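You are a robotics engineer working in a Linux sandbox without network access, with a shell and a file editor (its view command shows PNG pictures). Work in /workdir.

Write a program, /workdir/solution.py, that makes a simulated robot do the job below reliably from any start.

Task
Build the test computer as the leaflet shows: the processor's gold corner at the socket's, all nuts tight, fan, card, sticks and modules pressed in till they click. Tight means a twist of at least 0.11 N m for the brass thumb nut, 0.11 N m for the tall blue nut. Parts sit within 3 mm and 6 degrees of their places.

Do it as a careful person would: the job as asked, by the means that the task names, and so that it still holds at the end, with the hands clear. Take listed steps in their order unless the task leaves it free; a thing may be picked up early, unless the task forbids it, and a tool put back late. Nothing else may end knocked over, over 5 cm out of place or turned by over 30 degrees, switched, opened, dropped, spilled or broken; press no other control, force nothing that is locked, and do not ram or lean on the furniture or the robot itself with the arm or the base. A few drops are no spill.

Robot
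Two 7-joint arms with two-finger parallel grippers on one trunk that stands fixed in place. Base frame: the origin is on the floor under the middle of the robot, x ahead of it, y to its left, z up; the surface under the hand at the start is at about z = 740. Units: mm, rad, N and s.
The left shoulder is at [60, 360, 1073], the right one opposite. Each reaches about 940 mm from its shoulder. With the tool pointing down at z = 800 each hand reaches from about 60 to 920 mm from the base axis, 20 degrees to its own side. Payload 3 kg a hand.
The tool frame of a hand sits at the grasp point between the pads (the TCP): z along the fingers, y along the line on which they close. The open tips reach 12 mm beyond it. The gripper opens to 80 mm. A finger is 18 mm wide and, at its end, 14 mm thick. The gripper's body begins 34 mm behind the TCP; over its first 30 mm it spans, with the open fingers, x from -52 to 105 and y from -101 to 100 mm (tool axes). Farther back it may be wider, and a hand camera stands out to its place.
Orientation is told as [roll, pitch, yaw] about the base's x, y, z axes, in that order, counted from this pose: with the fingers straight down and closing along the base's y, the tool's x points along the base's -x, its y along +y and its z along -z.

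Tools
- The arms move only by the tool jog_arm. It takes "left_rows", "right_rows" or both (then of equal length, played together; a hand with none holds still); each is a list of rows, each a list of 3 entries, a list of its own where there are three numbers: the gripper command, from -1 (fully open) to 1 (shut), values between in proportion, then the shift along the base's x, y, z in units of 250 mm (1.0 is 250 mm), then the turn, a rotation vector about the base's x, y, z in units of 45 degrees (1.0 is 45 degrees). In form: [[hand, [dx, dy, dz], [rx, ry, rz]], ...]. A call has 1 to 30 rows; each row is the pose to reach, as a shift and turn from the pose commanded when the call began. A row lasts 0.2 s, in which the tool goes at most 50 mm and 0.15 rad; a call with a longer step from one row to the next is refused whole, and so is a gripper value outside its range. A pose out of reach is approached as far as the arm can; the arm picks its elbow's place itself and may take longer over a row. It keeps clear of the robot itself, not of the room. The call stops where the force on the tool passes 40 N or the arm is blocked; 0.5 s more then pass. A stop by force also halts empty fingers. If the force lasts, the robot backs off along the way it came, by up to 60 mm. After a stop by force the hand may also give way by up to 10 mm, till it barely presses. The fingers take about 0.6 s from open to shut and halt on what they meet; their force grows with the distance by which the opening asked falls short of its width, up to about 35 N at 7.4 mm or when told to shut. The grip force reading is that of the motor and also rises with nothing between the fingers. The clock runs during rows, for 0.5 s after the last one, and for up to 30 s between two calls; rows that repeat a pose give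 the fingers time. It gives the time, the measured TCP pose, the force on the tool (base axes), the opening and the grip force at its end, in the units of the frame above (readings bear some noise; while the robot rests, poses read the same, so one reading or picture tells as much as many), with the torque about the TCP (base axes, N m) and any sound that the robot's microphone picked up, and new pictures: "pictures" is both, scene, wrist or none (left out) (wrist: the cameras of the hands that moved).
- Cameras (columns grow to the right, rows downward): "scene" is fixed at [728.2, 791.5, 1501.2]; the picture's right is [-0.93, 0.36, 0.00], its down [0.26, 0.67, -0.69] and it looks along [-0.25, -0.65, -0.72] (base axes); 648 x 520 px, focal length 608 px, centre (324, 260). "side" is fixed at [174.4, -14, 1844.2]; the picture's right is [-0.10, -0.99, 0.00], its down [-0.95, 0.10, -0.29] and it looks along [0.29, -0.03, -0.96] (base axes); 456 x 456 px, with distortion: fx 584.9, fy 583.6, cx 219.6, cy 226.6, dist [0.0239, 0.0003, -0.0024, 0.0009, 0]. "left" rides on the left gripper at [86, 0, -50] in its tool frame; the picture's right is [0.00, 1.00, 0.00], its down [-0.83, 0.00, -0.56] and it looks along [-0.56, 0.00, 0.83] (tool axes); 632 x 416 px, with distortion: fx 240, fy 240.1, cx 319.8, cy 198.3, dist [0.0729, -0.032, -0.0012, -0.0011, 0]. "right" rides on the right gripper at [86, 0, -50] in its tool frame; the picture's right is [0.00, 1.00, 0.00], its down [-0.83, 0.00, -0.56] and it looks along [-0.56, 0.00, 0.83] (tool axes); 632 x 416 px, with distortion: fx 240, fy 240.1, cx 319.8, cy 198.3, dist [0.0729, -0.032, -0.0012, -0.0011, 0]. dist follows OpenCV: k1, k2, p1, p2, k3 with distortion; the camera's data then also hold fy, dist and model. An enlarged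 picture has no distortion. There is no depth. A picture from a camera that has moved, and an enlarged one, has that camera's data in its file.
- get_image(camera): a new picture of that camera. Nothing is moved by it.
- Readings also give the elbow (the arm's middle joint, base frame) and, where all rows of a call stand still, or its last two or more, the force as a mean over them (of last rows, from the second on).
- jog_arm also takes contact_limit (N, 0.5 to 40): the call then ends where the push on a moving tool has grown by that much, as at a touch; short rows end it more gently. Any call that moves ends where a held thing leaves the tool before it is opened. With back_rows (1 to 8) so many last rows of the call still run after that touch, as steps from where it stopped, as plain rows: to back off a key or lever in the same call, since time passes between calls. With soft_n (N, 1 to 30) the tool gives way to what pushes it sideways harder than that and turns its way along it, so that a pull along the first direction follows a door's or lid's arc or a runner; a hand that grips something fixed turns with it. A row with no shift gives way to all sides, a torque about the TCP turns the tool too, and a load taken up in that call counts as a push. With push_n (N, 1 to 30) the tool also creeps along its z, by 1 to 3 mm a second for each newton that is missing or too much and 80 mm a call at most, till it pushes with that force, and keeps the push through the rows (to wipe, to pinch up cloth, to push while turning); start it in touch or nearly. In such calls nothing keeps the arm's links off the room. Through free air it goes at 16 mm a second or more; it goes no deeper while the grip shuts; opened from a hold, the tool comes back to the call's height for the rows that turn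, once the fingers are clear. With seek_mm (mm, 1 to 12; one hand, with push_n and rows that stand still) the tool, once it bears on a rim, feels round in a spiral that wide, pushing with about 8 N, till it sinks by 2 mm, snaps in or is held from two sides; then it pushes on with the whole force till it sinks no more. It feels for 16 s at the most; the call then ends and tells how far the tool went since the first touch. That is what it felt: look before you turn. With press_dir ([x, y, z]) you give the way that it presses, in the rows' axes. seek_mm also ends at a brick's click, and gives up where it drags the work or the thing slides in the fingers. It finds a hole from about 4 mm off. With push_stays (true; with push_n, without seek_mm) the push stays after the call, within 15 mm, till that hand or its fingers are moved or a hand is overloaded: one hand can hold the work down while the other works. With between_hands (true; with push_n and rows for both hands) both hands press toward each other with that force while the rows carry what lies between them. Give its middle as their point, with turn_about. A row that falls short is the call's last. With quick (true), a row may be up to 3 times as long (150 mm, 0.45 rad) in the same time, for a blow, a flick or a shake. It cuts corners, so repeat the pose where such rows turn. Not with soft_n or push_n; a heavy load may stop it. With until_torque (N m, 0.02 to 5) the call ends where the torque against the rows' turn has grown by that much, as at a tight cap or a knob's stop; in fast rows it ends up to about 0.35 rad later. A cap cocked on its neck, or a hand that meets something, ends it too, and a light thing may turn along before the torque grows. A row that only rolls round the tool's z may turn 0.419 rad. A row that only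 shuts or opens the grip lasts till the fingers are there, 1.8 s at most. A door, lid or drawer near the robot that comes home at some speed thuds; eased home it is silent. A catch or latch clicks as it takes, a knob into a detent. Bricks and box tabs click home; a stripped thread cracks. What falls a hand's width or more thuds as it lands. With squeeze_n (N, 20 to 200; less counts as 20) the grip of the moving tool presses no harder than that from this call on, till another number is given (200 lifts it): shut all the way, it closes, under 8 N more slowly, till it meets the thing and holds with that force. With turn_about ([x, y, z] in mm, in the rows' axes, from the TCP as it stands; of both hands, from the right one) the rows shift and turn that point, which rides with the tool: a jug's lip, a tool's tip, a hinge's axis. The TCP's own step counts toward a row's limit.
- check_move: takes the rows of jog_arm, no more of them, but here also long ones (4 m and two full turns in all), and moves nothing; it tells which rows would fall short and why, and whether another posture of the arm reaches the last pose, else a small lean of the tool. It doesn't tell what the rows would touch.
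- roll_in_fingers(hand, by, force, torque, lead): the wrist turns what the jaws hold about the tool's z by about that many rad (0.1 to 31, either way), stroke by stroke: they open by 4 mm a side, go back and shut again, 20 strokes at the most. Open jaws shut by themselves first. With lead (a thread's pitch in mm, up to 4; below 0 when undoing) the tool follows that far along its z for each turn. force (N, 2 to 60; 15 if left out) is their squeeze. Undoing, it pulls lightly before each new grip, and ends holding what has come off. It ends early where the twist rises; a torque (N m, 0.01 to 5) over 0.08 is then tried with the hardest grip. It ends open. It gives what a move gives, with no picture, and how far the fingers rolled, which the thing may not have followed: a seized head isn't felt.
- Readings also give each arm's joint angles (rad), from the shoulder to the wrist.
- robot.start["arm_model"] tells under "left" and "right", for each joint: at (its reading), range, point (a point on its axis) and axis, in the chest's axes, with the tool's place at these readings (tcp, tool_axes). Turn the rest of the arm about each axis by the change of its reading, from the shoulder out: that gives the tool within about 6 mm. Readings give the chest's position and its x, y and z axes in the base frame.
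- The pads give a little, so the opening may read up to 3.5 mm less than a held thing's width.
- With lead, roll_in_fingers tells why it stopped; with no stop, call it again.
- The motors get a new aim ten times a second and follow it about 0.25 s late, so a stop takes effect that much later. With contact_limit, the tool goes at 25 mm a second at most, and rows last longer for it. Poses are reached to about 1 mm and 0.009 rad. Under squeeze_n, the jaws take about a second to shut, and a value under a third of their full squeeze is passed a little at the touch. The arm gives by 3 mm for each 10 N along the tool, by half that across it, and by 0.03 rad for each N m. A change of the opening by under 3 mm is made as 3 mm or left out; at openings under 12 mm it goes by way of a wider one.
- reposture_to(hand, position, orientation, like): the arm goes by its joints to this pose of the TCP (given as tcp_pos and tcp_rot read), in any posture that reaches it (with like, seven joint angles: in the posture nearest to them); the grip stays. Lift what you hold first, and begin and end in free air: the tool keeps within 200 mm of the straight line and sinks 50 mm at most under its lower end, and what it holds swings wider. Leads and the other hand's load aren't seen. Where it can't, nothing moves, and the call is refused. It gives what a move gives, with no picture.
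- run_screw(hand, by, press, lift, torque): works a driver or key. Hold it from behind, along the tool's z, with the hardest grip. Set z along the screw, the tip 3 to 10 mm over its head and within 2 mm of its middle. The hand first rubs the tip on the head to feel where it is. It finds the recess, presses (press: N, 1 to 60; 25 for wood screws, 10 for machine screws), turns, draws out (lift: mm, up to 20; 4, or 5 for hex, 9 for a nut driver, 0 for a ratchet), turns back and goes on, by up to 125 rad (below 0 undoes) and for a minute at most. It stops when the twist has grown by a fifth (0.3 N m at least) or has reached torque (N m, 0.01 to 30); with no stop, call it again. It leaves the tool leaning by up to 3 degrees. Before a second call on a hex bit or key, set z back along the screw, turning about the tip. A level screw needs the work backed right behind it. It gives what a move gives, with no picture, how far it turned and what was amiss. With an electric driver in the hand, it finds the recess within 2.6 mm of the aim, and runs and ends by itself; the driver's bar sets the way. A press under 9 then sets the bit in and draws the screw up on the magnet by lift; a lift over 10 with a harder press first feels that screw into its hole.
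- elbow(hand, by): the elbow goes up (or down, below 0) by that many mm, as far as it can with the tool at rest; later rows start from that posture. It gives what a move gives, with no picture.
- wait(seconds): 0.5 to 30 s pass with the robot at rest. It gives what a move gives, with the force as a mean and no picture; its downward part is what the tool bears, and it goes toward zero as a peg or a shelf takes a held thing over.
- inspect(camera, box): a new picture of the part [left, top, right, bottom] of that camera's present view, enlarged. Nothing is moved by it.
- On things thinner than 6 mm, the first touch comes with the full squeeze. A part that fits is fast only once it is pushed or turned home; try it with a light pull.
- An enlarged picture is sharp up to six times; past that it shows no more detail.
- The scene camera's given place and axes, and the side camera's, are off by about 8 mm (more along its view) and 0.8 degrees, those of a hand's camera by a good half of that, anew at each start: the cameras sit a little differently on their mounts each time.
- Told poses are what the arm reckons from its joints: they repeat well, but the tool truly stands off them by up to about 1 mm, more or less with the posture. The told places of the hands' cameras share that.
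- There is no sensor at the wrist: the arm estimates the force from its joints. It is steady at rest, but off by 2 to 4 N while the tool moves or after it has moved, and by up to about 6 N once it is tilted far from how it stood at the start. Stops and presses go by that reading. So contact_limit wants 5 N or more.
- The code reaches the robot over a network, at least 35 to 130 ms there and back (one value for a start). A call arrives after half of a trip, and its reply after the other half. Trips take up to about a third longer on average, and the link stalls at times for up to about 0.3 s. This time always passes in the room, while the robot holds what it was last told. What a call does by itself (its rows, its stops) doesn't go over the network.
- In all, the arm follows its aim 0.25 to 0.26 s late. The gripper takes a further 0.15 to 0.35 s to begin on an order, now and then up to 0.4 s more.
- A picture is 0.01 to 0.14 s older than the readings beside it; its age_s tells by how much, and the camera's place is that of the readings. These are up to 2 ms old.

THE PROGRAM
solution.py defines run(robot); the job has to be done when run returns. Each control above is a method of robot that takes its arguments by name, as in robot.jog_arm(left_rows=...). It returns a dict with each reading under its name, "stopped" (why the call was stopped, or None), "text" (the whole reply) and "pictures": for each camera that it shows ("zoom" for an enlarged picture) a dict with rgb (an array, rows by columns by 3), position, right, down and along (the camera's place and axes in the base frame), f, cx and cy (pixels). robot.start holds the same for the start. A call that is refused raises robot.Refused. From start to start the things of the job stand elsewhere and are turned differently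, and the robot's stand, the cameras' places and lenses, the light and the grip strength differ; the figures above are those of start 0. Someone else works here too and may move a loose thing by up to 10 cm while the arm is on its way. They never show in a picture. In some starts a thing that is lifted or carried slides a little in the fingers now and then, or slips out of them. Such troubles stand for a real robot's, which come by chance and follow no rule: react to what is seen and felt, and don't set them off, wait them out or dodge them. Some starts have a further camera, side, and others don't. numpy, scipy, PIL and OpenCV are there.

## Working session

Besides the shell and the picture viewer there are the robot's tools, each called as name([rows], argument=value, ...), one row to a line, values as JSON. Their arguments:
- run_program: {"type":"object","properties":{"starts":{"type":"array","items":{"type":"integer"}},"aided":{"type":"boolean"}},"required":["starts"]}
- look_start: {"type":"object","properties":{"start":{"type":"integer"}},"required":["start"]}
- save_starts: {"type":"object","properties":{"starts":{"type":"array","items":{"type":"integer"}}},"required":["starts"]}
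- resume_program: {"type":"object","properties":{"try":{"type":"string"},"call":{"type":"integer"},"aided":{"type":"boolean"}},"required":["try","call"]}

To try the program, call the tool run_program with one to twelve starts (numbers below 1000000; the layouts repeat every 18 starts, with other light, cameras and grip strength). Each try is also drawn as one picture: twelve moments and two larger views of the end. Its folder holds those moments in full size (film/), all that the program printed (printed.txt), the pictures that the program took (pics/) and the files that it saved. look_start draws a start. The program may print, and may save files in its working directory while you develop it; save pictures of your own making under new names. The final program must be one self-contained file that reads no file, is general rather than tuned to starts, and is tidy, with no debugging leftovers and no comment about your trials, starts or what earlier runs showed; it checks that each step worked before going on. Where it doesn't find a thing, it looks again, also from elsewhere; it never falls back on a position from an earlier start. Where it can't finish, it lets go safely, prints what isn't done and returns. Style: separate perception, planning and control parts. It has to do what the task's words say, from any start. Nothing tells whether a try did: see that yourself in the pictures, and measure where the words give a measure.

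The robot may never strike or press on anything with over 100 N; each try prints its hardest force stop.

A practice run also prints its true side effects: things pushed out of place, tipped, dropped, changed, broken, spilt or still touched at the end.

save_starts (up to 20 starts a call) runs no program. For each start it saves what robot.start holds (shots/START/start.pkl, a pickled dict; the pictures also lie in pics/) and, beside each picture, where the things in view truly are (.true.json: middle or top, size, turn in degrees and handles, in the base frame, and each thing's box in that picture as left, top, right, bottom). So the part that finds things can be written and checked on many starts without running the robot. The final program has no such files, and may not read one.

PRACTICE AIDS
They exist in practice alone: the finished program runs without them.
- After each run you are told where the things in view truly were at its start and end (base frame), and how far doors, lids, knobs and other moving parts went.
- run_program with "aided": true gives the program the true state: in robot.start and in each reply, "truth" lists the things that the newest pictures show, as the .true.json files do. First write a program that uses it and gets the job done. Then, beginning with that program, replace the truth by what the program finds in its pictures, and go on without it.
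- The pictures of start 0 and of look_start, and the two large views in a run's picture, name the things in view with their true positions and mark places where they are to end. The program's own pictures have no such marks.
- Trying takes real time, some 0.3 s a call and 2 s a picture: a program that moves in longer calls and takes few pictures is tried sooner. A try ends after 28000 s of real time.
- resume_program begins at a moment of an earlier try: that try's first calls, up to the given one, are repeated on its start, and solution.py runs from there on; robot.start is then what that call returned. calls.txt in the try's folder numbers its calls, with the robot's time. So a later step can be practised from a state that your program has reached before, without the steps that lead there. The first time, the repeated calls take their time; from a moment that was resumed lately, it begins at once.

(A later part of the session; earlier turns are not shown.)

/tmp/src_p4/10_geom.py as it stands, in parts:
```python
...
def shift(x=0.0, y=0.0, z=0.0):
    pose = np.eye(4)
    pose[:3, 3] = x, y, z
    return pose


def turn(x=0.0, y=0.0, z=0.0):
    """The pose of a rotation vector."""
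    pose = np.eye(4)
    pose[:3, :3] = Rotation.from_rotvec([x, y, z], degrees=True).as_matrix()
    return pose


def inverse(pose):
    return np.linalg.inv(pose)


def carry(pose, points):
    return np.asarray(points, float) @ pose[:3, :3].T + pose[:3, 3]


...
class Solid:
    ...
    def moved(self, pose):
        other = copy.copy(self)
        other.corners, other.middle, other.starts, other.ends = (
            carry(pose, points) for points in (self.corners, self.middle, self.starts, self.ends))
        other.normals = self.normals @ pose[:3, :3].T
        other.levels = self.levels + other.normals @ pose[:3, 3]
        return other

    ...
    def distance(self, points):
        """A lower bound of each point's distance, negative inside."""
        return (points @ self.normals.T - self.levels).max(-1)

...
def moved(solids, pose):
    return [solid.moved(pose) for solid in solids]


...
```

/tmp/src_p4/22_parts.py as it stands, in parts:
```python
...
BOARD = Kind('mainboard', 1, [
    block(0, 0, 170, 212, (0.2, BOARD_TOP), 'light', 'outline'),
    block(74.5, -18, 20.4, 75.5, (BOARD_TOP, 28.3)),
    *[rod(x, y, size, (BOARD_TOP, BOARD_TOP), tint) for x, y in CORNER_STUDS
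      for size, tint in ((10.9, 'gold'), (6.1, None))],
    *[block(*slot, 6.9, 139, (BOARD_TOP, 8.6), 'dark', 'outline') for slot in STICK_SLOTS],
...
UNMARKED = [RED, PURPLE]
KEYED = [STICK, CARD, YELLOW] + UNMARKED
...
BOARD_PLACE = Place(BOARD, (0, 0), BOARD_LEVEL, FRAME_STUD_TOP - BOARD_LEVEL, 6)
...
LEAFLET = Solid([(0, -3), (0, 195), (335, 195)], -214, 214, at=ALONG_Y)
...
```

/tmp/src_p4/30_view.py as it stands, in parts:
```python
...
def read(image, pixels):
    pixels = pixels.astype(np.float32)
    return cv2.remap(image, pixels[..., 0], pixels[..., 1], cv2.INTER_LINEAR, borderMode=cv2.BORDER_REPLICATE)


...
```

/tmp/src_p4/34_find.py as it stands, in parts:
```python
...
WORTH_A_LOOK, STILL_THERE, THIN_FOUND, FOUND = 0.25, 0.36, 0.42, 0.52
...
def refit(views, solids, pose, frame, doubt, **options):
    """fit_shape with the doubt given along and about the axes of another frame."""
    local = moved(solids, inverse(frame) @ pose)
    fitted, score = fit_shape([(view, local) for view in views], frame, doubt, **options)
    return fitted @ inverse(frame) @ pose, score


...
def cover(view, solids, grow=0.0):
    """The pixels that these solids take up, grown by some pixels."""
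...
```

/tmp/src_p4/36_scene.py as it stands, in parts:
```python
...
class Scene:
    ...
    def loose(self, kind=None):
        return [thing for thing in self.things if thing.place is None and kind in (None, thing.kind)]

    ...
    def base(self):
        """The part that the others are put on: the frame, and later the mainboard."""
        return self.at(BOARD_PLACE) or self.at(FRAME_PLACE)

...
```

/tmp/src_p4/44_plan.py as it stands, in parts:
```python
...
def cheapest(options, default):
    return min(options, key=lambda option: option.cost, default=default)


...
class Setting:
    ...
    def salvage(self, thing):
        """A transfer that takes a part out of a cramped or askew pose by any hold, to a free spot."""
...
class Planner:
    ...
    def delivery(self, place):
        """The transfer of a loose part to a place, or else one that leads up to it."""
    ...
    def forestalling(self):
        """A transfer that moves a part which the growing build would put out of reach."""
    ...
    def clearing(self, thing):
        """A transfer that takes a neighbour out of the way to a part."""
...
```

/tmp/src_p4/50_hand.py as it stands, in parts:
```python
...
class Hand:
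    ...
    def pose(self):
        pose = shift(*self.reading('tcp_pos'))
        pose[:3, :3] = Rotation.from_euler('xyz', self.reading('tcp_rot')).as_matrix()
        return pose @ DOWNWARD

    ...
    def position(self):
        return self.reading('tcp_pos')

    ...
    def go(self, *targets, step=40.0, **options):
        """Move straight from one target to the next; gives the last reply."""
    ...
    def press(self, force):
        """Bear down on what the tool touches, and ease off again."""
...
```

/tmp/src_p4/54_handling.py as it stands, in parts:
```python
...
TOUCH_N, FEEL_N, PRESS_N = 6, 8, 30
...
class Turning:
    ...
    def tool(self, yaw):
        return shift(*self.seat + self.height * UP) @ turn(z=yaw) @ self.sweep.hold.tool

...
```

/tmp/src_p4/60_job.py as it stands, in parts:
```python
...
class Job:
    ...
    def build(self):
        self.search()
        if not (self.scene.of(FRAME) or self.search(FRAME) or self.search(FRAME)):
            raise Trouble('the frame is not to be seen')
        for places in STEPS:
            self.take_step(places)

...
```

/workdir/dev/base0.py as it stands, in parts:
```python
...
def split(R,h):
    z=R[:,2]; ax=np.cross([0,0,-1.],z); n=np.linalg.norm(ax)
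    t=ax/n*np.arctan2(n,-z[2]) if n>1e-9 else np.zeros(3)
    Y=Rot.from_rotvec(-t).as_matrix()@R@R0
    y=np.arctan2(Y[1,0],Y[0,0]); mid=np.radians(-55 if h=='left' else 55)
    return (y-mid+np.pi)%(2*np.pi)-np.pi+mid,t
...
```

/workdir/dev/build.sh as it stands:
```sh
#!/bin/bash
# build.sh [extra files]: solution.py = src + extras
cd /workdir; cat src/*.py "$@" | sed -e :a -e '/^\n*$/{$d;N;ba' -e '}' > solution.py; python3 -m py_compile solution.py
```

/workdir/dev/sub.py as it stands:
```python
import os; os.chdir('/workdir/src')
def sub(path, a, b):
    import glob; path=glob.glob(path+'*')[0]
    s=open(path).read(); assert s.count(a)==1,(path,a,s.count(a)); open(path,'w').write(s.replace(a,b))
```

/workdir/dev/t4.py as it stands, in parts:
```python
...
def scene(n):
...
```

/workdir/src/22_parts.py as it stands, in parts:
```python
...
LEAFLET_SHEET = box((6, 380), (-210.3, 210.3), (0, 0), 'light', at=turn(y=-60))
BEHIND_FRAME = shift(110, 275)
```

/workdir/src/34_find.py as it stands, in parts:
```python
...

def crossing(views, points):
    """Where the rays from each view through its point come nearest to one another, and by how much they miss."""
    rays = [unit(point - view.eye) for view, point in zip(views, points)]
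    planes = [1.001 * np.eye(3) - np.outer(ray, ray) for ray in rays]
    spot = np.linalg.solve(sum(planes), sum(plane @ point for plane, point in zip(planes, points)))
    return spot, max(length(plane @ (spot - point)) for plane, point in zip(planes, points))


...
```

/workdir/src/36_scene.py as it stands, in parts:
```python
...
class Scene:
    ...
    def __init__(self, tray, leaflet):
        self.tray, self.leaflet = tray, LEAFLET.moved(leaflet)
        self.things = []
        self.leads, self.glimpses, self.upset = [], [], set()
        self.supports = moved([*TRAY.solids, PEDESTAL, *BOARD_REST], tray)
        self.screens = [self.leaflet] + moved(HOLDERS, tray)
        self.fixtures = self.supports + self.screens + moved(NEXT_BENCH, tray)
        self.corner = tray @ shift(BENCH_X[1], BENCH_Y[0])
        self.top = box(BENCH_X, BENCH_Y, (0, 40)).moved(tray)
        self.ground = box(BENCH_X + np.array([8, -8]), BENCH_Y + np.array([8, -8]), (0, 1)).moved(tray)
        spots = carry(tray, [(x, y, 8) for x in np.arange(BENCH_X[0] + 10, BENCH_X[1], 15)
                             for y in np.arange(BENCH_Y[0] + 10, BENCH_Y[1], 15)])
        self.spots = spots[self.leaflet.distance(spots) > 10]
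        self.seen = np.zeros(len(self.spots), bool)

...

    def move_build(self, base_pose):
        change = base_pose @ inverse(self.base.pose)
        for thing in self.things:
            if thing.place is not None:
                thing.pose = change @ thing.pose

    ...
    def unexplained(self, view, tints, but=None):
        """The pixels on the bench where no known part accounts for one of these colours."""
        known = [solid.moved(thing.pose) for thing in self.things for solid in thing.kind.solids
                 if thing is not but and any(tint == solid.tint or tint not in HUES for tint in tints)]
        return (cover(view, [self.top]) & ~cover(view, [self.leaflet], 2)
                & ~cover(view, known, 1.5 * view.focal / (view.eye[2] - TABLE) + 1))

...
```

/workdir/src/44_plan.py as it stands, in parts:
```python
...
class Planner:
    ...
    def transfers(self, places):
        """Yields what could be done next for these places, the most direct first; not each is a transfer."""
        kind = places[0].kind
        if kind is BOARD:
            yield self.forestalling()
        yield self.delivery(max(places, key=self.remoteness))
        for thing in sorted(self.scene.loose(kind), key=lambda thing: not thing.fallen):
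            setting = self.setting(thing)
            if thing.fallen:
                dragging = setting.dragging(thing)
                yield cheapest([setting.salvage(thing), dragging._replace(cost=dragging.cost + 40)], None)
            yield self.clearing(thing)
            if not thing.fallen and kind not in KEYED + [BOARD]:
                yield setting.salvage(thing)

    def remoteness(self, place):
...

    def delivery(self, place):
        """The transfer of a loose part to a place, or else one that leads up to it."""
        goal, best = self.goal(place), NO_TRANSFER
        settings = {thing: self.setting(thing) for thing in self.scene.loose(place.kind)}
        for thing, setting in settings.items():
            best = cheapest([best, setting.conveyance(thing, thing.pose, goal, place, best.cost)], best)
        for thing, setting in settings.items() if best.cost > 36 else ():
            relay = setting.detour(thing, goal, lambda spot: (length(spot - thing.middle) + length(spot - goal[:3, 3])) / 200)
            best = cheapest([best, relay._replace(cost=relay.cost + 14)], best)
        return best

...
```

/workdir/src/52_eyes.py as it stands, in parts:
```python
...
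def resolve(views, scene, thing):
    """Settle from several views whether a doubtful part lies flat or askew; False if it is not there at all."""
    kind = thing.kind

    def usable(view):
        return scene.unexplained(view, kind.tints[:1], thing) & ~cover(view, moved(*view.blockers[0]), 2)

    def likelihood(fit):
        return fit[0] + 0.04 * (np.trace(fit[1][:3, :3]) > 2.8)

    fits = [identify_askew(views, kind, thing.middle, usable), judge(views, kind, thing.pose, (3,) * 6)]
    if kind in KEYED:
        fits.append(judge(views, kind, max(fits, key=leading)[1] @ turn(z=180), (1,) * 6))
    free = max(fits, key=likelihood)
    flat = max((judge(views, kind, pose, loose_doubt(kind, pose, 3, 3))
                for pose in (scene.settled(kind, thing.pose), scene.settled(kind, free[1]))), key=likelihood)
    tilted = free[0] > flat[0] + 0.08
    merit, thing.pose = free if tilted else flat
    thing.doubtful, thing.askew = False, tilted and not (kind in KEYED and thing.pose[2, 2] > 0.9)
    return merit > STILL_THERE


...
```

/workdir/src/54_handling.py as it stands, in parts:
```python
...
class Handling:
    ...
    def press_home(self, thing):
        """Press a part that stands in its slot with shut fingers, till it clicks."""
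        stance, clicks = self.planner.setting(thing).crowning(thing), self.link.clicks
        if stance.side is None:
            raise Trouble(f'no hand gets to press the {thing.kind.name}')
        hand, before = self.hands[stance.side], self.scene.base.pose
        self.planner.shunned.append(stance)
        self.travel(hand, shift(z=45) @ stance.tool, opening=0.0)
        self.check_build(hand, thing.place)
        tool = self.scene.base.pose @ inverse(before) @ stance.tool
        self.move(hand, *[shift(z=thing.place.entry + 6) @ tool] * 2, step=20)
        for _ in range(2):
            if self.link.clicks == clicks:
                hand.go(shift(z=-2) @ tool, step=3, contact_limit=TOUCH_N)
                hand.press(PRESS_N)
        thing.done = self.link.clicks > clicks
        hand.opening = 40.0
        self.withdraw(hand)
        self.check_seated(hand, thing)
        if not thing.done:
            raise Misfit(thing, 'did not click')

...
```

```bash
cd /workdir; cat > /tmp/e1.py <<'E'
exec(open('/workdir/dev/sub.py').read())
sub('34','''def crossing(views, points):''','''def tab_sided(views, kind, pose):
    """A module's pose, turned end over end if the views show its connector tab at the other end."""
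    body, tab = map(copy.copy, kind.solids)
    body.show, tab.show = 'none', 'outline'
    turned = pose @ shift(*body.middle) @ turn(x=180) @ shift(*-body.middle)
    own, other = (refit(views, [body, tab], guess, guess, (0.7, 0.7, 0.7, 0, 0, 0), rounds=1)[1]
                  for guess in (pose, turned))
    return turned if other > max(own, THIN_FOUND) else pose


def crossing(views, points):''')
sub('52','''    merit, thing.pose = free if tilted else flat
    thing.doubtful, thing.askew = False, tilted and not (kind in KEYED and thing.pose[2, 2] > 0.9)
''','''    merit, pose = free if tilted else flat
    thing.pose, thing.doubtful = tab_sided(views, kind, pose) if kind in UNMARKED else pose, False
    thing.askew = thing.pose[2, 2] < 0 if kind in KEYED and abs(thing.pose[2, 2]) > 0.9 else tilted
''')
sub('36','''        self.things = []
        self.leads,''','''        self.print_on_leaflet = LEAFLET.moved(leaflet @ ABOVE_MARGIN)
        self.things = []
        self.leads,''')
sub('36','~cover(view, [self.leaflet], 2)','~cover(view, [self.print_on_leaflet], 2)')
sub('22','''BEHIND_FRAME = shift(110, 275)''','''ABOVE_MARGIN = shift(10, 0, 17)
BEHIND_FRAME = shift(110, 275)''')
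sub('36','''    def move_build(self, base_pose):''','''    def on_build(self, thing):
        """Whether a part lies over the ground plan of the build."""
        return BOARD.bodies[0].distance(carry(inverse(self.base.pose), thing.middle) * (1, 1, 0)) < 0

    def move_build(self, base_pose):''')
sub('44','''        kind = places[0].kind
        if kind is BOARD:
            yield self.forestalling()
        yield self.delivery(max(places, key=self.remoteness))
        for thing in sorted(self.scene.loose(kind), key=lambda thing: not thing.fallen):
            setting = self.setting(thing)
            if thing.fallen:
                dragging = setting.dragging(thing)
                yield cheapest([setting.salvage(thing), dragging._replace(cost=dragging.cost + 40)], None)
            yield self.clearing(thing)
            if not thing.fallen and kind not in KEYED + [BOARD]:
                yield setting.salvage(thing)
''','''        place = max(places, key=self.remoteness)
        if place is BOARD_PLACE:
            yield self.forestalling()
        for on_build in (True, False):
            things = [thing for thing in self.scene.loose(place.kind) if self.scene.on_build(thing) == on_build]
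            yield self.delivery(place, things)
            for thing in sorted(things, key=lambda thing: not thing.fallen):
                yield from self.freeings(thing)

    def freeings(self, thing):
        """Yields what could be done about a part that cannot go to its place from where it lies."""
        setting = self.setting(thing)
        if thing.fallen:
            dragging = setting.dragging(thing)
            yield cheapest([setting.salvage(thing), dragging._replace(cost=dragging.cost + 40)], None)
        yield self.clearing(thing)
        if not thing.fallen and thing.kind not in KEYED + [BOARD]:
            yield setting.salvage(thing)
''')
sub('44','''    def delivery(self, place):
        """The transfer of a loose part to a place, or else one that leads up to it."""''','''    def delivery(self, place, things):
        """The transfer of one of some parts to a place, or else one that leads up to it."""''')
sub('44','for thing in self.scene.loose(place.kind)}','for thing in things}')
sub('54','''                hand.go(shift(z=-2) @ tool, step=3, contact_limit=TOUCH_N)
                hand.press(PRESS_N)''','''                hand.go(shift(z=-3) @ tool, step=3, contact_limit=TOUCH_N)
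                if hand.position[2] > tool[2, 3] - 1.5:
                    hand.press(PRESS_N)''')
E
python3 /tmp/e1.py; dev/build.sh; ls runs/031_start199/ ; ls runs/031_start199/pics | wc -l; head -5 runs/031_start199/calls.txt; cat runs/031_start199/printed.txt
```

```text
calls.txt
film
film.png
pics
printed.txt
solution.py
586
1 1.4 s jog_arm
2 3.7 s jog_arm
3 5.0 s wait
4 5.1 s inspect
5 7.2 s jog_arm
Trouble: the fingers did not get the brass nut.
Trouble: the processor is not in its place.
Trouble: the processor slipped out of the fingers.
Trouble: the processor slipped out of the fingers.
Trouble: the blue nut slipped out of the fingers.
Trouble: the memory stick slipped out of the fingers.
Trouble: the right hand did not arrive: out of reach.
The computer is built.
```

```bash
cd /workdir; cat src/50_hand.py src/20_robot.py src/00_head.py
```

```text
# ---------------------------------------------------------------------------
# Control: one hand and its camera
# ---------------------------------------------------------------------------

# How far the arm gives under a downward push, in mm for each N, and the share of that by which it skids outward.
GIVE, SKID = 0.5, 0.18


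class Link:
    """The connection to the robot, with its newest readings and a count of the clicks it has heard."""

    def __init__(self, robot):
        self.robot = robot
        self.readings = dict(robot.start)
        self.clicks = 0

    def call(self, control, **arguments):
        try:
            reply = getattr(self.robot, control)(**arguments)
        except self.robot.Refused as refusal:
            raise Trouble(f'{control} was refused: {refusal}') from refusal
        self.readings.update(reply)
        self.clicks += any('heard' in line and ('snap' in line or 'click' in line) for line in reply['text'].split('\n'))
        return reply


class Hand:
    """Moves one hand, works its fingers and takes its pictures."""

    def __init__(self, link, side):
        self.link, self.side = link, side
        self.arm = Arm(link.robot.start, side)
        self.opening = OPEN
        self.aim = self.pose
        self.swaying = False
        self.mount = CAMERA_MOUNT
        self.balance = np.ones(3)
        self.lens = link.robot.start['pictures'].get(side) or link.call('get_image', camera=side)['pictures'][side]

    def reading(self, name):
        return np.array(self.link.readings[f'{self.side}_{name}'], float)

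    @property
    def pose(self):
        pose = shift(*self.reading('tcp_pos'))
        pose[:3, :3] = Rotation.from_euler('xyz', self.reading('tcp_rot')).as_matrix()
        return pose @ DOWNWARD

    @property
    def position(self):
        return self.reading('tcp_pos')

    @property
    def width(self):
        return float(self.reading('grip_width'))

    @property
    def joints(self):
        return self.reading('joint angles')

    def jog(self, poses, openings=None, trim=0.0, **options):
        """Pass through these poses in one call, and keep track of what the arm now aims at.

        trim is the share of the miss at the end that later moves make up for.
        """
        openings = openings or [self.opening] * len(poses)
        self.opening, self.swaying = openings[-1], True
        rows = [[float(1 - opening / 40), ((pose[:3, 3] - self.aim[:3, 3]) / 250).tolist(),
                 (turn_between(self.aim, pose) / 45).tolist()] for pose, opening in zip(poses, openings)]
        reply = self.link.call('jog_arm', **{f'{self.side}_rows': rows}, pictures='none', **options)
        wanted, miss = poses[-1], self.position - poses[-1][:3, 3]
        yielded = reply['stopped'] or {'push_n', 'soft_n'} & set(options)
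        if yielded or (trim and length(miss) > 3):
            self.aim = self.pose
        else:
            self.aim = placed(turn(*trim * turn_between(wanted, self.pose)) @ wanted, wanted[:3, 3] + trim * miss)
        return reply

    def go(self, *targets, step=40.0, **options):
        """Move straight from one target to the next; gives the last reply."""
        stops = [self.aim, *targets]
        poses = [pose for start, end in zip(stops, stops[1:]) for pose in self.arm.way(start, end, step)]
        while True:
            reply = self.jog(poses[:28], trim=0.25, **options)
            if reply['stopped'] or len(poses) <= 28:
                return reply
            poses = self.arm.way(self.aim, poses[28], step) + poses[29:]

    def push_way(self, force):
        """The way to aim a push that is to act straight down."""
        return unit(-UP - SKID * (force > 15) * unit((self.position - self.arm.points[0]) * (1, 1, 0)))

    def seek(self, force):
        """Feel round for a hole under what the hand holds, and push it in."""
        self.jog([self.aim] * 2, push_n=force, seek_mm=3, press_dir=self.push_way(force).tolist())

    def press(self, force):
        """Bear down on what the tool touches, and ease off again."""
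        start, way = self.aim, self.push_way(force)
        if not self.jog([start] * 8, push_n=force, press_dir=way.tolist())['stopped']:
            depth = start[2, 3] - self.position[2] + GIVE * self.reading('ft_force')[2]
            self.aim = shift(*depth * way) @ start
        self.go(*[shift(z=6) @ start] * 2, step=8)
        self.aim = self.pose

    def take_posture(self, pose, joints):
        """Go to a pose by the joints, if the robot finds a way; else the arm stays as it is."""
        angles = Rotation.from_matrix((pose @ DOWNWARD)[:3, :3]).as_euler('xyz')
        with contextlib.suppress(Trouble):
            self.link.call('reposture_to', hand=self.side, position=pose[:3, 3].tolist(), orientation=angles.tolist(),
                           like=np.asarray(joints).tolist())
            self.aim, self.swaying = self.pose, True

    def set_fingers(self, opening, **options):
        self.opening = float(np.clip(opening, 0, OPEN))
        return self.jog([self.aim] * 3, **options)

    def settle(self):
        if self.swaying:
            self.link.call('wait', seconds=0.6)
            self.swaying = False

    def snap(self, points=None):
        """A picture enlarged about these points, or else the camera's whole view."""
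        self.settle()
        rows, columns = self.lens['rgb'].shape[:2]
        frame = np.array([0, 0, columns, rows])
        if points is not None:
            pixels = View(self.lens, self.pose @ self.mount).project(points)
            low, high = np.clip(pixels.min(0), 0, frame[2:]), np.clip(pixels.max(0), 0, frame[2:])
            half = frame[2:] / 2 * np.clip(((high - low) / frame[2:]).max(), 1 / 6, 1)
            middle = np.clip((low + high) / 2, half, frame[2:] - half)
            frame = np.r_[middle - half, middle + half]
        reply = self.link.call('inspect', camera=self.side, box=[int(round(value)) for value in frame])
        return reply['pictures']['zoom']

    def view(self, points=None, load=None):
        """A view in the base frame; load is what the hand holds, as solids and their pose in the tool."""
        self.settle()
        blockers = [(finger_solids(self.width) + HAND_BODY[:1], self.pose)]
        if load:
            blockers.append((load[0], self.pose @ load[1]))
        return View(self.snap(points), self.pose @ self.mount, self.balance, blockers)

    def calibrate(self):
        """Find where the camera sits on the hand, from pictures of the fingers."""
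        sights = []
        for opening, sides in ((14, (0,)), (OPEN, (-1, 1))):
            self.set_fingers(opening)
            self.settle()
            for side in sides:
                middle = np.array([0, side * (self.width / 2 + 10), -4])
                picture = self.snap(carry(self.pose, middle + [(0, -42, 0), (0, 42, 0)]))
                sights.append((View(picture, CAMERA_MOUNT), finger_seams(self.width)))
        self.mount, self.balance, score = fit_camera(sights)
        return score


# ---------------------------------------------------------------------------
# Shapes: the hand
# ---------------------------------------------------------------------------

TABLE = 740.0
OPEN = 80.0
FINGER_TIP = 12.0
CAMERA_MOUNT = shift(86, 0, -50) @ turn(y=-34.25) @ turn(z=90)
# Outlines in (y, z) become prisms along x in this frame.
ALONG_X = np.array([[0, 0, 1, 0], [1, 0, 0, 0], [0, 1, 0, 0], [0, 0, 0, 1.0]])
# Outlines in (z, x) become prisms along y in this frame.
ALONG_Y = np.array([[0, 1, 0, 0], [0, 0, 1, 0], [1, 0, 0, 0], [0, 0, 0, 1.0]])

# Crisp edges of one finger, with y counted outward from its pad's face.
FINGER_SEAMS = [((7, 1.5, 11), (7, 12.5, 11)), ((9, 9.42, -4.6), (9, 9.42, 6.4)),
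                ((9, 14.32, -4.6), (9, 14.32, 6.4)), ((-9, 0.7, -5.54), (-9, 7, -5.54)),
                ((8, 8.02, -6.19), (-8, 8.02, -6.19)), ((9.04, 15.64, -6.15), (9.93, 21.72, -16.65)),
                ((-8.83, 7.97, -6.15), (-9.9, 15.19, -18.65)), ((-9, 0.12, -5.1), (-9, 0.12, 0.4))]
SHANK_OUTLINE = [(8, -6), (15.6, -6), (27, -25), (27, -35), (14, -35)]
PALM_OUTLINE = [(-93, -34), (93, -34), (101, -44), (104, -108), (-104, -108), (-101, -44)]
HAND_BODY = [Solid(PALM_OUTLINE, -19.5, 19.5, at=ALONG_X), box((-53, -20), (-18, 18), (-90, -44)),
             box((70, 109), (-17, 17), (-82, -47)), box((20, 75), (-8, 8), (-100, -68)),
             box((-26, 26), (-70, 70), (-100, -60)), rod(0, 0, 110, (-210, -105))]


def finger_seams(width):
    return [Seam(*[(x, side * (y + width / 2), z) for x, y, z in seam]) for seam in FINGER_SEAMS for side in (-1, 1)]


def finger_solids(width):
    solids = []
    for side in (-1, 1):
        solids.append(box((-9, 9), (side * width / 2, side * (width / 2 + 14.3)), (-6, FINGER_TIP)))
        solids.append(Solid([(side * (y + width / 2), z) for y, z in SHANK_OUTLINE], -10.5, 10.5, at=ALONG_X))
    return solids


def tool_pose(position, yaw=0.0, pitch=0.0):
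    """The tool pointing down, turned by yaw; a pitch brings its camera's view nearer to straight down."""
    return shift(*position) @ turn(z=yaw) @ turn(y=pitch) @ DOWNWARD


"""Builds the test computer of the leaflet with two arms and their hand cameras.

The file has these parts, each using only the ones before it:
geometry, the shapes of things, perception, planning, control and the job's steps.
Lengths are in mm and angles in degrees unless a name says otherwise.
"""
import contextlib
import copy
import functools
import itertools
from collections import namedtuple

import cv2
import numpy as np
from scipy.spatial.transform import Rotation


class Trouble(Exception):
    """A step did not work and cannot be mended where it was noticed."""


class Misfit(Trouble):
    """A part was brought to its place but does not go home there."""

    def __init__(self, thing, fault):
        super().__init__(f'the {thing.kind.name} {fault}')
        self.thing = thing


class BuildMoved(Trouble):
    """The frame, with all that is on it, is not where it was last seen."""
```

```bash
cd /workdir; ls runs/031_start199/pics | sed -n '1,6p'; cat runs/031_start199/pics/$(ls runs/031_start199/pics | grep json | sed -n 130p); cat > /tmp/m.py <<'E'
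import sys,glob,cv2,numpy as np
run,a,b=sys.argv[1],int(sys.argv[2]),int(sys.argv[3]); cols=int(sys.argv[4]) if len(sys.argv)>4 else 7
F=sorted(glob.glob(f'/workdir/runs/{run}/pics/*.png')+glob.glob(f'/workdir/runs/{run}/pics/*.jpg'))[a:b]
w=1500//cols; h=w*416//632; ims=[]
for i,f in enumerate(F):
    im=cv2.resize(cv2.imread(f),(w,h),interpolation=cv2.INTER_AREA); cv2.putText(im,f'{a+i} '+f.split('/')[-1][:4],(2,12),0,0.42,(0,255,255),1); ims.append(im)
while len(ims)%cols: ims.append(ims[0]*0)
cv2.imwrite('/workdir/v/a.png',np.vstack([np.hstack(ims[i:i+cols]) for i in range(0,len(ims),cols)]))
E
cp /tmp/m.py dev/m.py; python3 dev/m.py 031_start199 122 192
```

```text
000_left.json
000_left.png
000_right.json
000_right.png
000_scene.json
000_scene.png
{"position": [465.3, 55.4, 905.2], "right": [-0.2634, 0.9647, 0.0062], "down": [0.8015, 0.2152, 0.5581], "along": [0.537, 0.152, -0.8298], "f": 1397.7, "cx": 363.3, "cy": 142.3, "age_s": 0.028}
```

View /workdir/v/a.png

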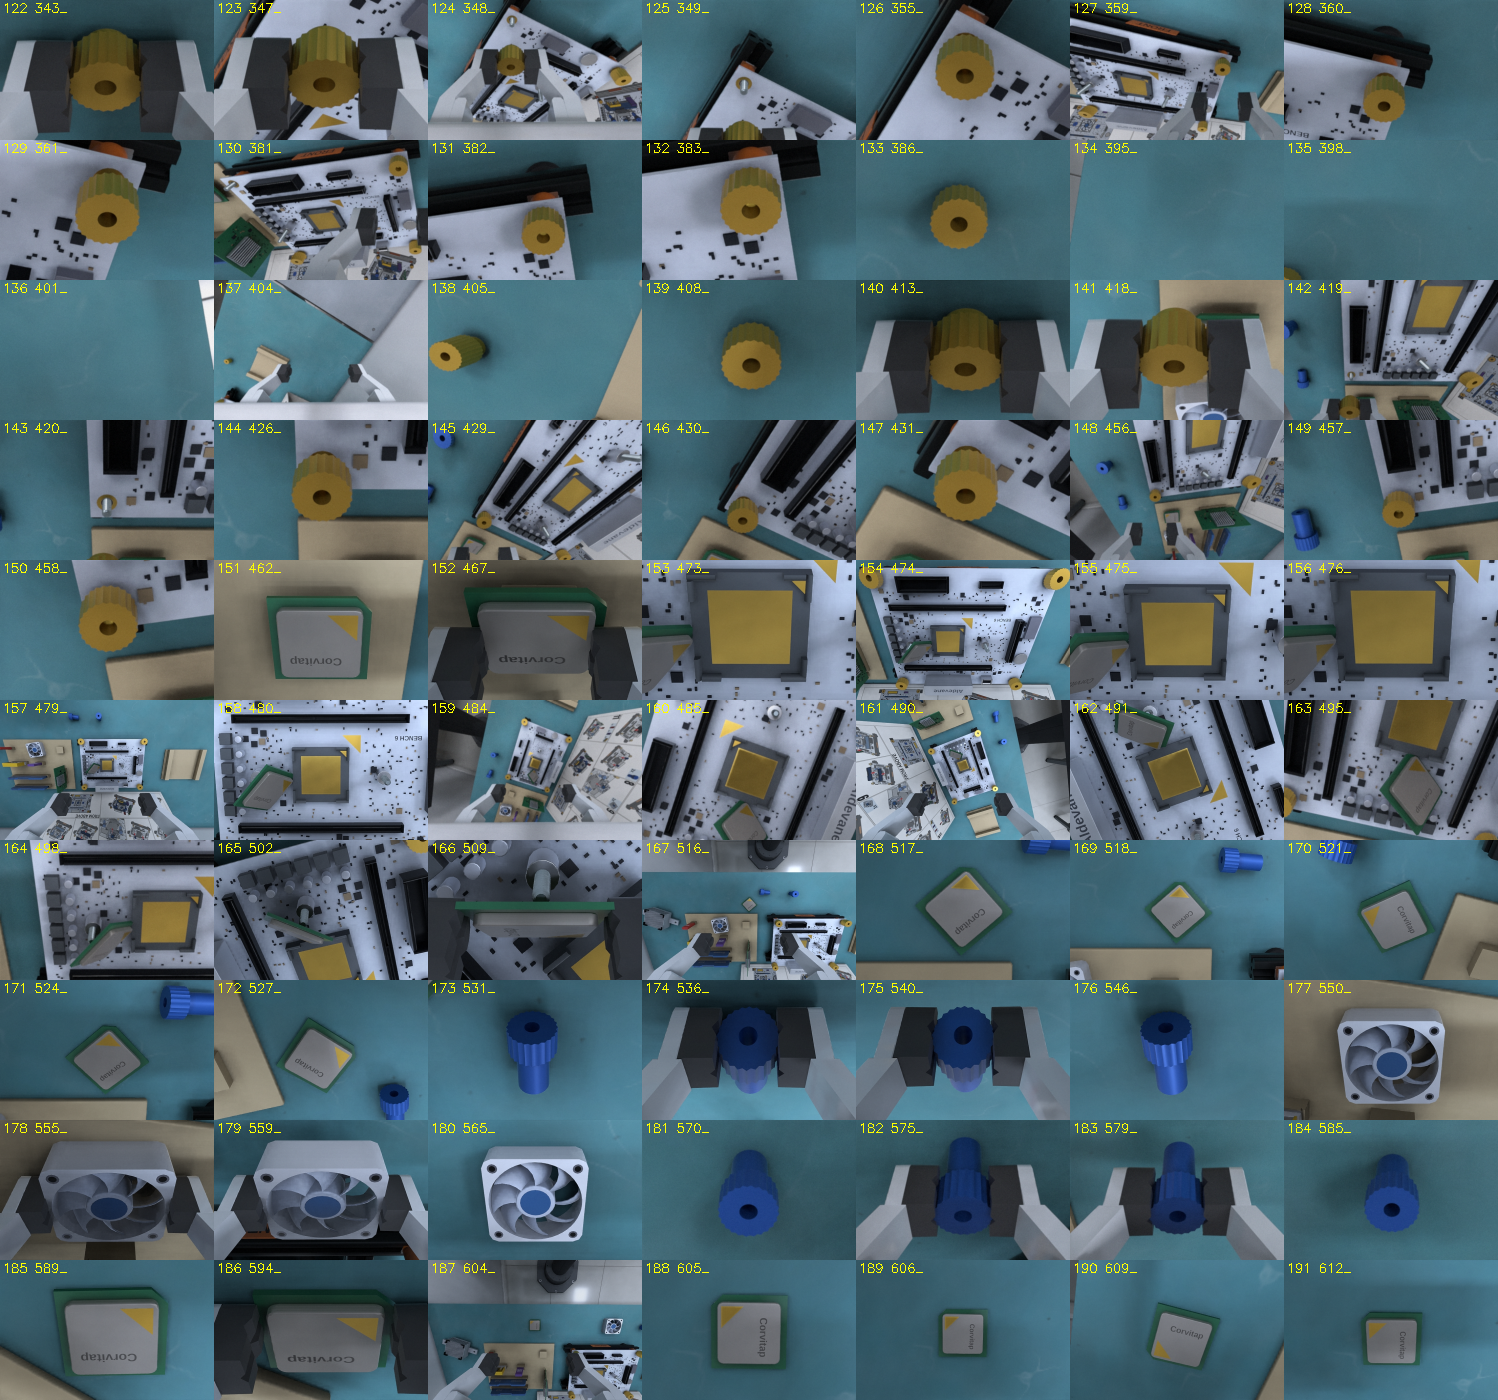

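```bash
cd /workdir; for d in runs/0[12]*_start*; do if [ -f $d/printed.txt ]; then n=$(grep -c "slipped\|not in its place" $d/printed.txt); if [ $n -gt 0 ]; then echo -n "$(basename $d): "; grep "slipped\|not in its place" $d/printed.txt | sed 's/Trouble: the //; s/ slipped out of the fingers./ S/; s/ is not in its place./ N/' | tr '\n' ';' | cut -c1-200; echo; fi; fi; done | grep -v '^$' | tail -70
```

```text
020_start72: mainboard N;brass nut N;
020_start73: heat sink N;
022_start72: mainboard S;
024_start91: fan S;purple module S;
024_start92: memory stick N;memory stick N;
024_start94: brass nut N;brass nut S;brass nut S;
024_start95: brass nut S;processor N;
024_start96: processor N;
024_start97: brass nut S;
025_start102: mainboard S;heat sink S;
025_start105: brass nut S;
025_start98: spacer S;
026_start108: spacer N;memory stick N;memory stick N;
026_start116: spacer N;memory stick N;network card N;red module N;purple module N;yellow module S;
026_start118: spacer N;memory stick N;network card N;red module N;purple module N;yellow module N;
026_start125: spacer N;memory stick N;memory stick S;network card N;network card N;red module N;purple module N;yellow module N;
027_start109: processor S;heat sink S;fan S;memory stick S;network card S;network card S;red module S;red module N;purple module S;purple module N;purple module N;yellow module S;
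027_start110: processor S;heat sink S;fan S;memory stick S;network card S;network card S;red module S;red module N;purple module S;yellow module S;
027_start111: processor S;heat sink S;fan S;memory stick S;memory stick S;network card S;red module S;purple module S;purple module N;yellow module S;
027_start112: processor S;heat sink S;fan S;memory stick S;network card S;network card S;red module S;red module S;purple module S;yellow module S;
027_start123: processor S;heat sink S;fan S;memory stick S;memory stick N;network card S;red module S;purple module S;purple module S;purple module N;yellow module S;
027_start143: processor S;heat sink S;heat sink S;fan S;memory stick S;network card S;red module S;purple module S;purple module N;purple module N;purple module N;purple module S;yellow module S;yellow module S;
028_start151: processor S;processor N;
028_start154: memory stick N;
028_start161: mainboard S;heat sink S;red module N;yellow module S;
029_start165: brass nut S;
029_start175: red module S;
```

```bash
cd /workdir; cat dev/hook.py; grep -h "update" runs/029_start*/log.txt | head -5
```

```text
# ---- development hooks (not part of the final program) ----
import pickle as _pk, os as _os, time as _time, sys as _sys, json as _json
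np.set_printoptions(precision=2,suppress=True,linewidth=200)
cv2.setNumThreads(1)
_LOG=open('log.txt','a',buffering=1); _N=[0,0]; _os.makedirs('views',exist_ok=True); _T0=_time.time()
def dbg(*a): print(' '.join(' '.join(map(str,(f'[{_N[1]}]',*a))).split()),file=_LOG)
def six(T): return np.r_[T[:3,3],Rotation.from_matrix(T[:3,:3]).as_rotvec(degrees=True)]
def tl(T): return f'({T[0,3]:.0f},{T[1,3]:.0f},{T[2,3]:.0f} y{heading(T[:3,1])-90:.0f} p{np.degrees(np.arcsin(np.clip(T[2,0],-1,1))):.0f})'
_call=Link.call; _S=['left']; _G={}
def _logged(self,control,**kw):
    try: r=_call(self,control,**kw)
    except Trouble as e: dbg('REFUSED',e); raise
    _N[1]+=1; _G['link']=self
    if control not in('inspect','wait'):
        side=kw.get('hand') or ('left' if 'left_rows' in kw else 'right' if 'right_rows' in kw else _S[0]); _S[0]=side
        o={k:v for k,v in kw.items() if not k.endswith('rows') and k not in('pictures','hand','press_dir')}
        rows=kw.get(side+'_rows')
        extra=[l for l in r['text'].split('\n') if l.strip() and 'joints allow' not in l and not l.startswith(('time_s','left_','right_','chest','truth'))]
        if side+'_tcp_pos' in r:
            x=' | '.join(extra)
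            for u,w in(('the force on the tool changed by as much as was asked','TOUCH'),("; the commanded pose now lies on the row's line, as far along as the tool got",''),('; the commanded pose is now the measured one',''),(' (left hand)',''),(' (right hand)',''),('stopped in ',''),('tool went since the first touch','went'),('it sank and bears again, or is held from two sides','SANK/HELD')): x=x.replace(u,w)
            f=lambda v,n=1:' '.join(f'{t:.{n}f}' for t in v)
            print(f'[{_N[1]}]',side[0],'' if rows else control,f'{len(rows)}r g{40*(1-rows[-1][0]):.0f}' if rows else '',' '.join(f'{k[:7]}={v}' for k,v in o.items()),'>',f(r[side+'_tcp_pos']),'|',f(np.degrees(r[side+'_tcp_rot'])),'| F',f(r[side+'_ft_force'],0),'T',f(r[side+'_wrist_torque'],2),'w',r[side+'_grip_width'],'E',f(r[side+'_elbow'][1:],0),x[:400],file=_LOG)
    return r
Link.call=_logged
_snap=Hand.snap
def _kept(self,points=None):
    p=_snap(self,points); _N[0]+=1
    f=_sys._getframe(2); tag=f.f_code.co_name
    if tag.startswith('<') or tag=='view': tag=f.f_back.f_code.co_name
    d={k:p[k] for k in('f','cx','cy','position','right','down','along')}
    sc=_G.get('scene')
    d.update(png=cv2.imencode('.jpg',p['rgb'],[1,97,cv2.IMWRITE_JPEG_SAMPLING_FACTOR,cv2.IMWRITE_JPEG_SAMPLING_FACTOR_444])[1],cam=self.side,pose=self.pose,mount=self.mount,balance=self.balance,w=self.width,tag=tag,call=_N[1],truth=self.link.readings.get('truth'),state=sc and _state(sc))
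    _pk.dump(d,open(f'views/{_N[0]:03d}.pkl','wb'))
    return p
Hand.snap=_kept
_PL=[FRAME_PLACE]+[p for ps in STEPS for p in ps]
def _state(sc): return dict(tray=sc.tray,leaflet=_G['leaflet'],seen=np.packbits(sc.seen),flags=[(t.doubtful,t.askew) for t in sc.things],upset=[k.name for k in sc.upset],things=[(t.kind.name,t.pose,_PL.index(t.place) if t.place else None,t.done) for t in sc.things])
def _restore(d):
    sc=Scene(d['tray'],d.get('leaflet',d['tray']@BEHIND_FRAME)); sc.seen=np.unpackbits(d['seen'])[:len(sc.seen)]>0
    for n,pose,pl,done in d['things']:
        t=Thing(next(k for k in KINDS if k.name==n),pose); t.place=None if pl is None else _PL[pl]; t.done=done; sc.things.append(t)
    for t,f in zip(sc.things,d.get('flags',[])): t.doubtful,t.askew=f
    sc.upset={k for k in KINDS if k.name in d.get('upset',[])}
    return sc
def _wrap(owner,name,after,before=None):
    get=(lambda:owner[name]) if isinstance(owner,dict) else (lambda:getattr(owner,name)); f=get()
    def g(*a,**k):
        b=before(*a,**k) if before else None
        r=f(*a,**k); after(r,b,*a,**k); return r
    owner.__setitem__(name,g) if isinstance(owner,dict) else setattr(owner,name,g)
_g=globals(); _nop=lambda *a,**k:None
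_wrap(Scene,'__init__',lambda r,b,s,tray,lf:(_G.update(scene=s,leaflet=lf),dbg('tray',six(tray),'leaflet',six(inverse(tray@BEHIND_FRAME)@lf))))
_wrap(Hand,'calibrate',lambda r,b,h:dbg('calib',h.side,round(r,2),six(inverse(CAMERA_MOUNT)@h.mount),h.balance))
_wrap(_g,'identify',lambda r,b,v,kind,*a:dbg('id',f'v{_N[0]}',kind.name,round(r[0],2),r[1][:3,3].round(1),'yaw',round(heading(r[1][:3,1])-90),'tilt',round(angle_between(r[1][:3,2],UP))))
_wrap(_g,'judge',lambda r,b,*a:_G.update(merit=r[0]))
_wrap(_g,'fit_shape',lambda r,b,*a,**k:_G.update(score=r[1]))
_wrap(_g,'find_again',lambda r,b,h,sc,t:dbg('again',f'v{_N[0]}',t.kind.name,r,round(_G['merit'],2),'d',(t.pose-b)[:3,3].round(1),turn_between(b,t.pose).round(1)),lambda h,sc,t:t.pose)
_wrap(_g,'measure_build',lambda r,b,h,sc,*a:dbg('build',f'v{_N[0]}',r,round(_G['score'],2),six(sc.base.pose),'d',(sc.base.pose-b)[:2,3]),lambda h,sc,*a:sc.base.pose)
_wrap(_g,'measure_seated',lambda r,b,h,sc,t,*a:dbg('seated',f'v{_N[0]}',t.kind.name,round(r[0],2),six(inverse(min(alike(t.kind,sc.pose_of(t.place)),key=lambda p:length(turn_between(p,r[1]))))@r[1]).round(1)))
_wrap(Sighting,'__init__',lambda r,b,s,h,k,g,*a:dbg('sight',f'v{_N[0]}',k.name,round(s.score,2),six(s.pose@inverse(g)).round(1)))
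_wrap(Load,'update',lambda r,b,s,*a:r>0.01 and dbg('slid',round(r,1)))
_wrap(Handling,'height',lambda r,b,s,load,goal:dbg('height',load.thing.kind.name,round(r,1),'xy',((load.hand.pose@load.pose)-goal)[:2,3].round(1)))
_wrap(_g,'identify_askew',lambda r,b,v,kind,*a:dbg('askew',f'v{_N[0]}',kind.name,round(r[0],2),six(r[1]).round(1)))
_wrap(_g,'resolve',lambda r,b,v,sc,t:dbg('resolve',t.kind.name,r,'ASKEW' if t.askew else 'flat',t.middle.round(1),'tilt',round(angle_between(t.pose[:3,2],UP)),'true',[(q['centre'],q['tilt']) for q in _G['link'].readings.get('truth') or [] if length(q['centre']-t.middle)<20]))
_wrap(Turning,'slips',lambda r,b,*a:dbg('proof',r))
_wrap(_g,'find_build',lambda r,b,h,sc:dbg('find_build',r,six(sc.base.pose)))
_wrap(Setting,'sweep',lambda r,b,*a:dbg('sweep',round(r.cost,1),r.side,r.hold and r.hold.tool[2,3],r.first and round(r.first),r.last and round(r.last)))
def _tr(s,t): dbg('TRANSFER DRAG ASIDE',t.thing.kind.name,t.pick.side,round(t.cost,1),tl(t.pick.tool),'->',tl(t.put.tool)) if t.hold is None else dbg('TRANSFER',t.thing.kind.name,t.pick.side,round(t.cost,1),tl(t.pick.tool),'->',tl(t.put.tool),'PLACE' if t.place else 'ASIDE','ROUGH'*t.hold.pinch.rough,'HANDOVER'*bool(t.handover),t.hold.tool[:3,3].round(1))
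_wrap(Handling,'carry_out',_nop,_tr)
def _adv(job,places):
    dbg('==',places[0].kind.name,len(places),f"sim {job.handling.link.readings['time_s']:.0f} real {_time.time()-_T0:.0f} cpu {_time.process_time():.0f}")
    _pk.dump(dict(scene=_state(job.scene),hands={s:(h.mount,h.balance,h.opening,h.aim) for s,h in job.hands.items()},busy=job.planner.busy_side,leads=[(l.kind.name,l.spot,l.count) for l in job.scene.leads],
      start={k:v for k,v in job.handling.link.robot.start.items() if k in('arm_model','chest position')},lens={s:h.lens for s,h in job.hands.items()} if not _os.path.exists('states') else None),
      open((_os.makedirs('states',exist_ok=True) or 'states')+f'/{_N[1]:04d}.pkl','wb'))
_wrap(Job,'advance',_nop,_adv)
_wrap(Job,'recover',_nop,lambda j,t:dbg('TROUBLE',t))
_CFG=_json.load(open('/workdir/dev/cfg.json')); _run=run
def run(robot):
    if 'arm_model' in robot.start:
        if _CFG.get('stop'): STEPS[_CFG['stop']-1:]=[]
        _run(robot)
        if 'scene' in _G: _pk.dump(_state(_G['scene']),open('end.pkl','wb'))
        dbg('END',f"sim {_G['link'].readings['time_s']:.0f} real {_time.time()-_T0:.0f} cpu {_time.process_time():.0f}"); return
    import glob
    folder=glob.glob(f"/workdir/runs/{_CFG['try']}")[0]; files=sorted(glob.glob(folder+'/states/*.pkl'))
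    first=_pk.load(open(files[0],'rb')); d=_pk.load(open(f"{folder}/states/{_CFG['call']:04d}.pkl",'rb'))
    robot.start={**first['start'],**robot.start,'pictures':first['lens']}
    link=Link(robot); hands={s:Hand(link,s) for s in('left','right')}
    for s,h in hands.items(): h.mount,h.balance,h.opening,h.aim=d['hands'][s]
    job=Job(link,hands,_restore(d['scene'])); job.planner.busy_side=d['busy']; job.scene.leads=[Lead(next(k for k in KINDS if k.name==n),p,c) for n,p,c in d.get('leads',[])]
    if _CFG.get('stop'): STEPS[_CFG['stop']-1:]=[]
    try:
        for places in STEPS: job.take_step(places)
    except Trouble as e: print('Stopped',e)
    job.finish()
```

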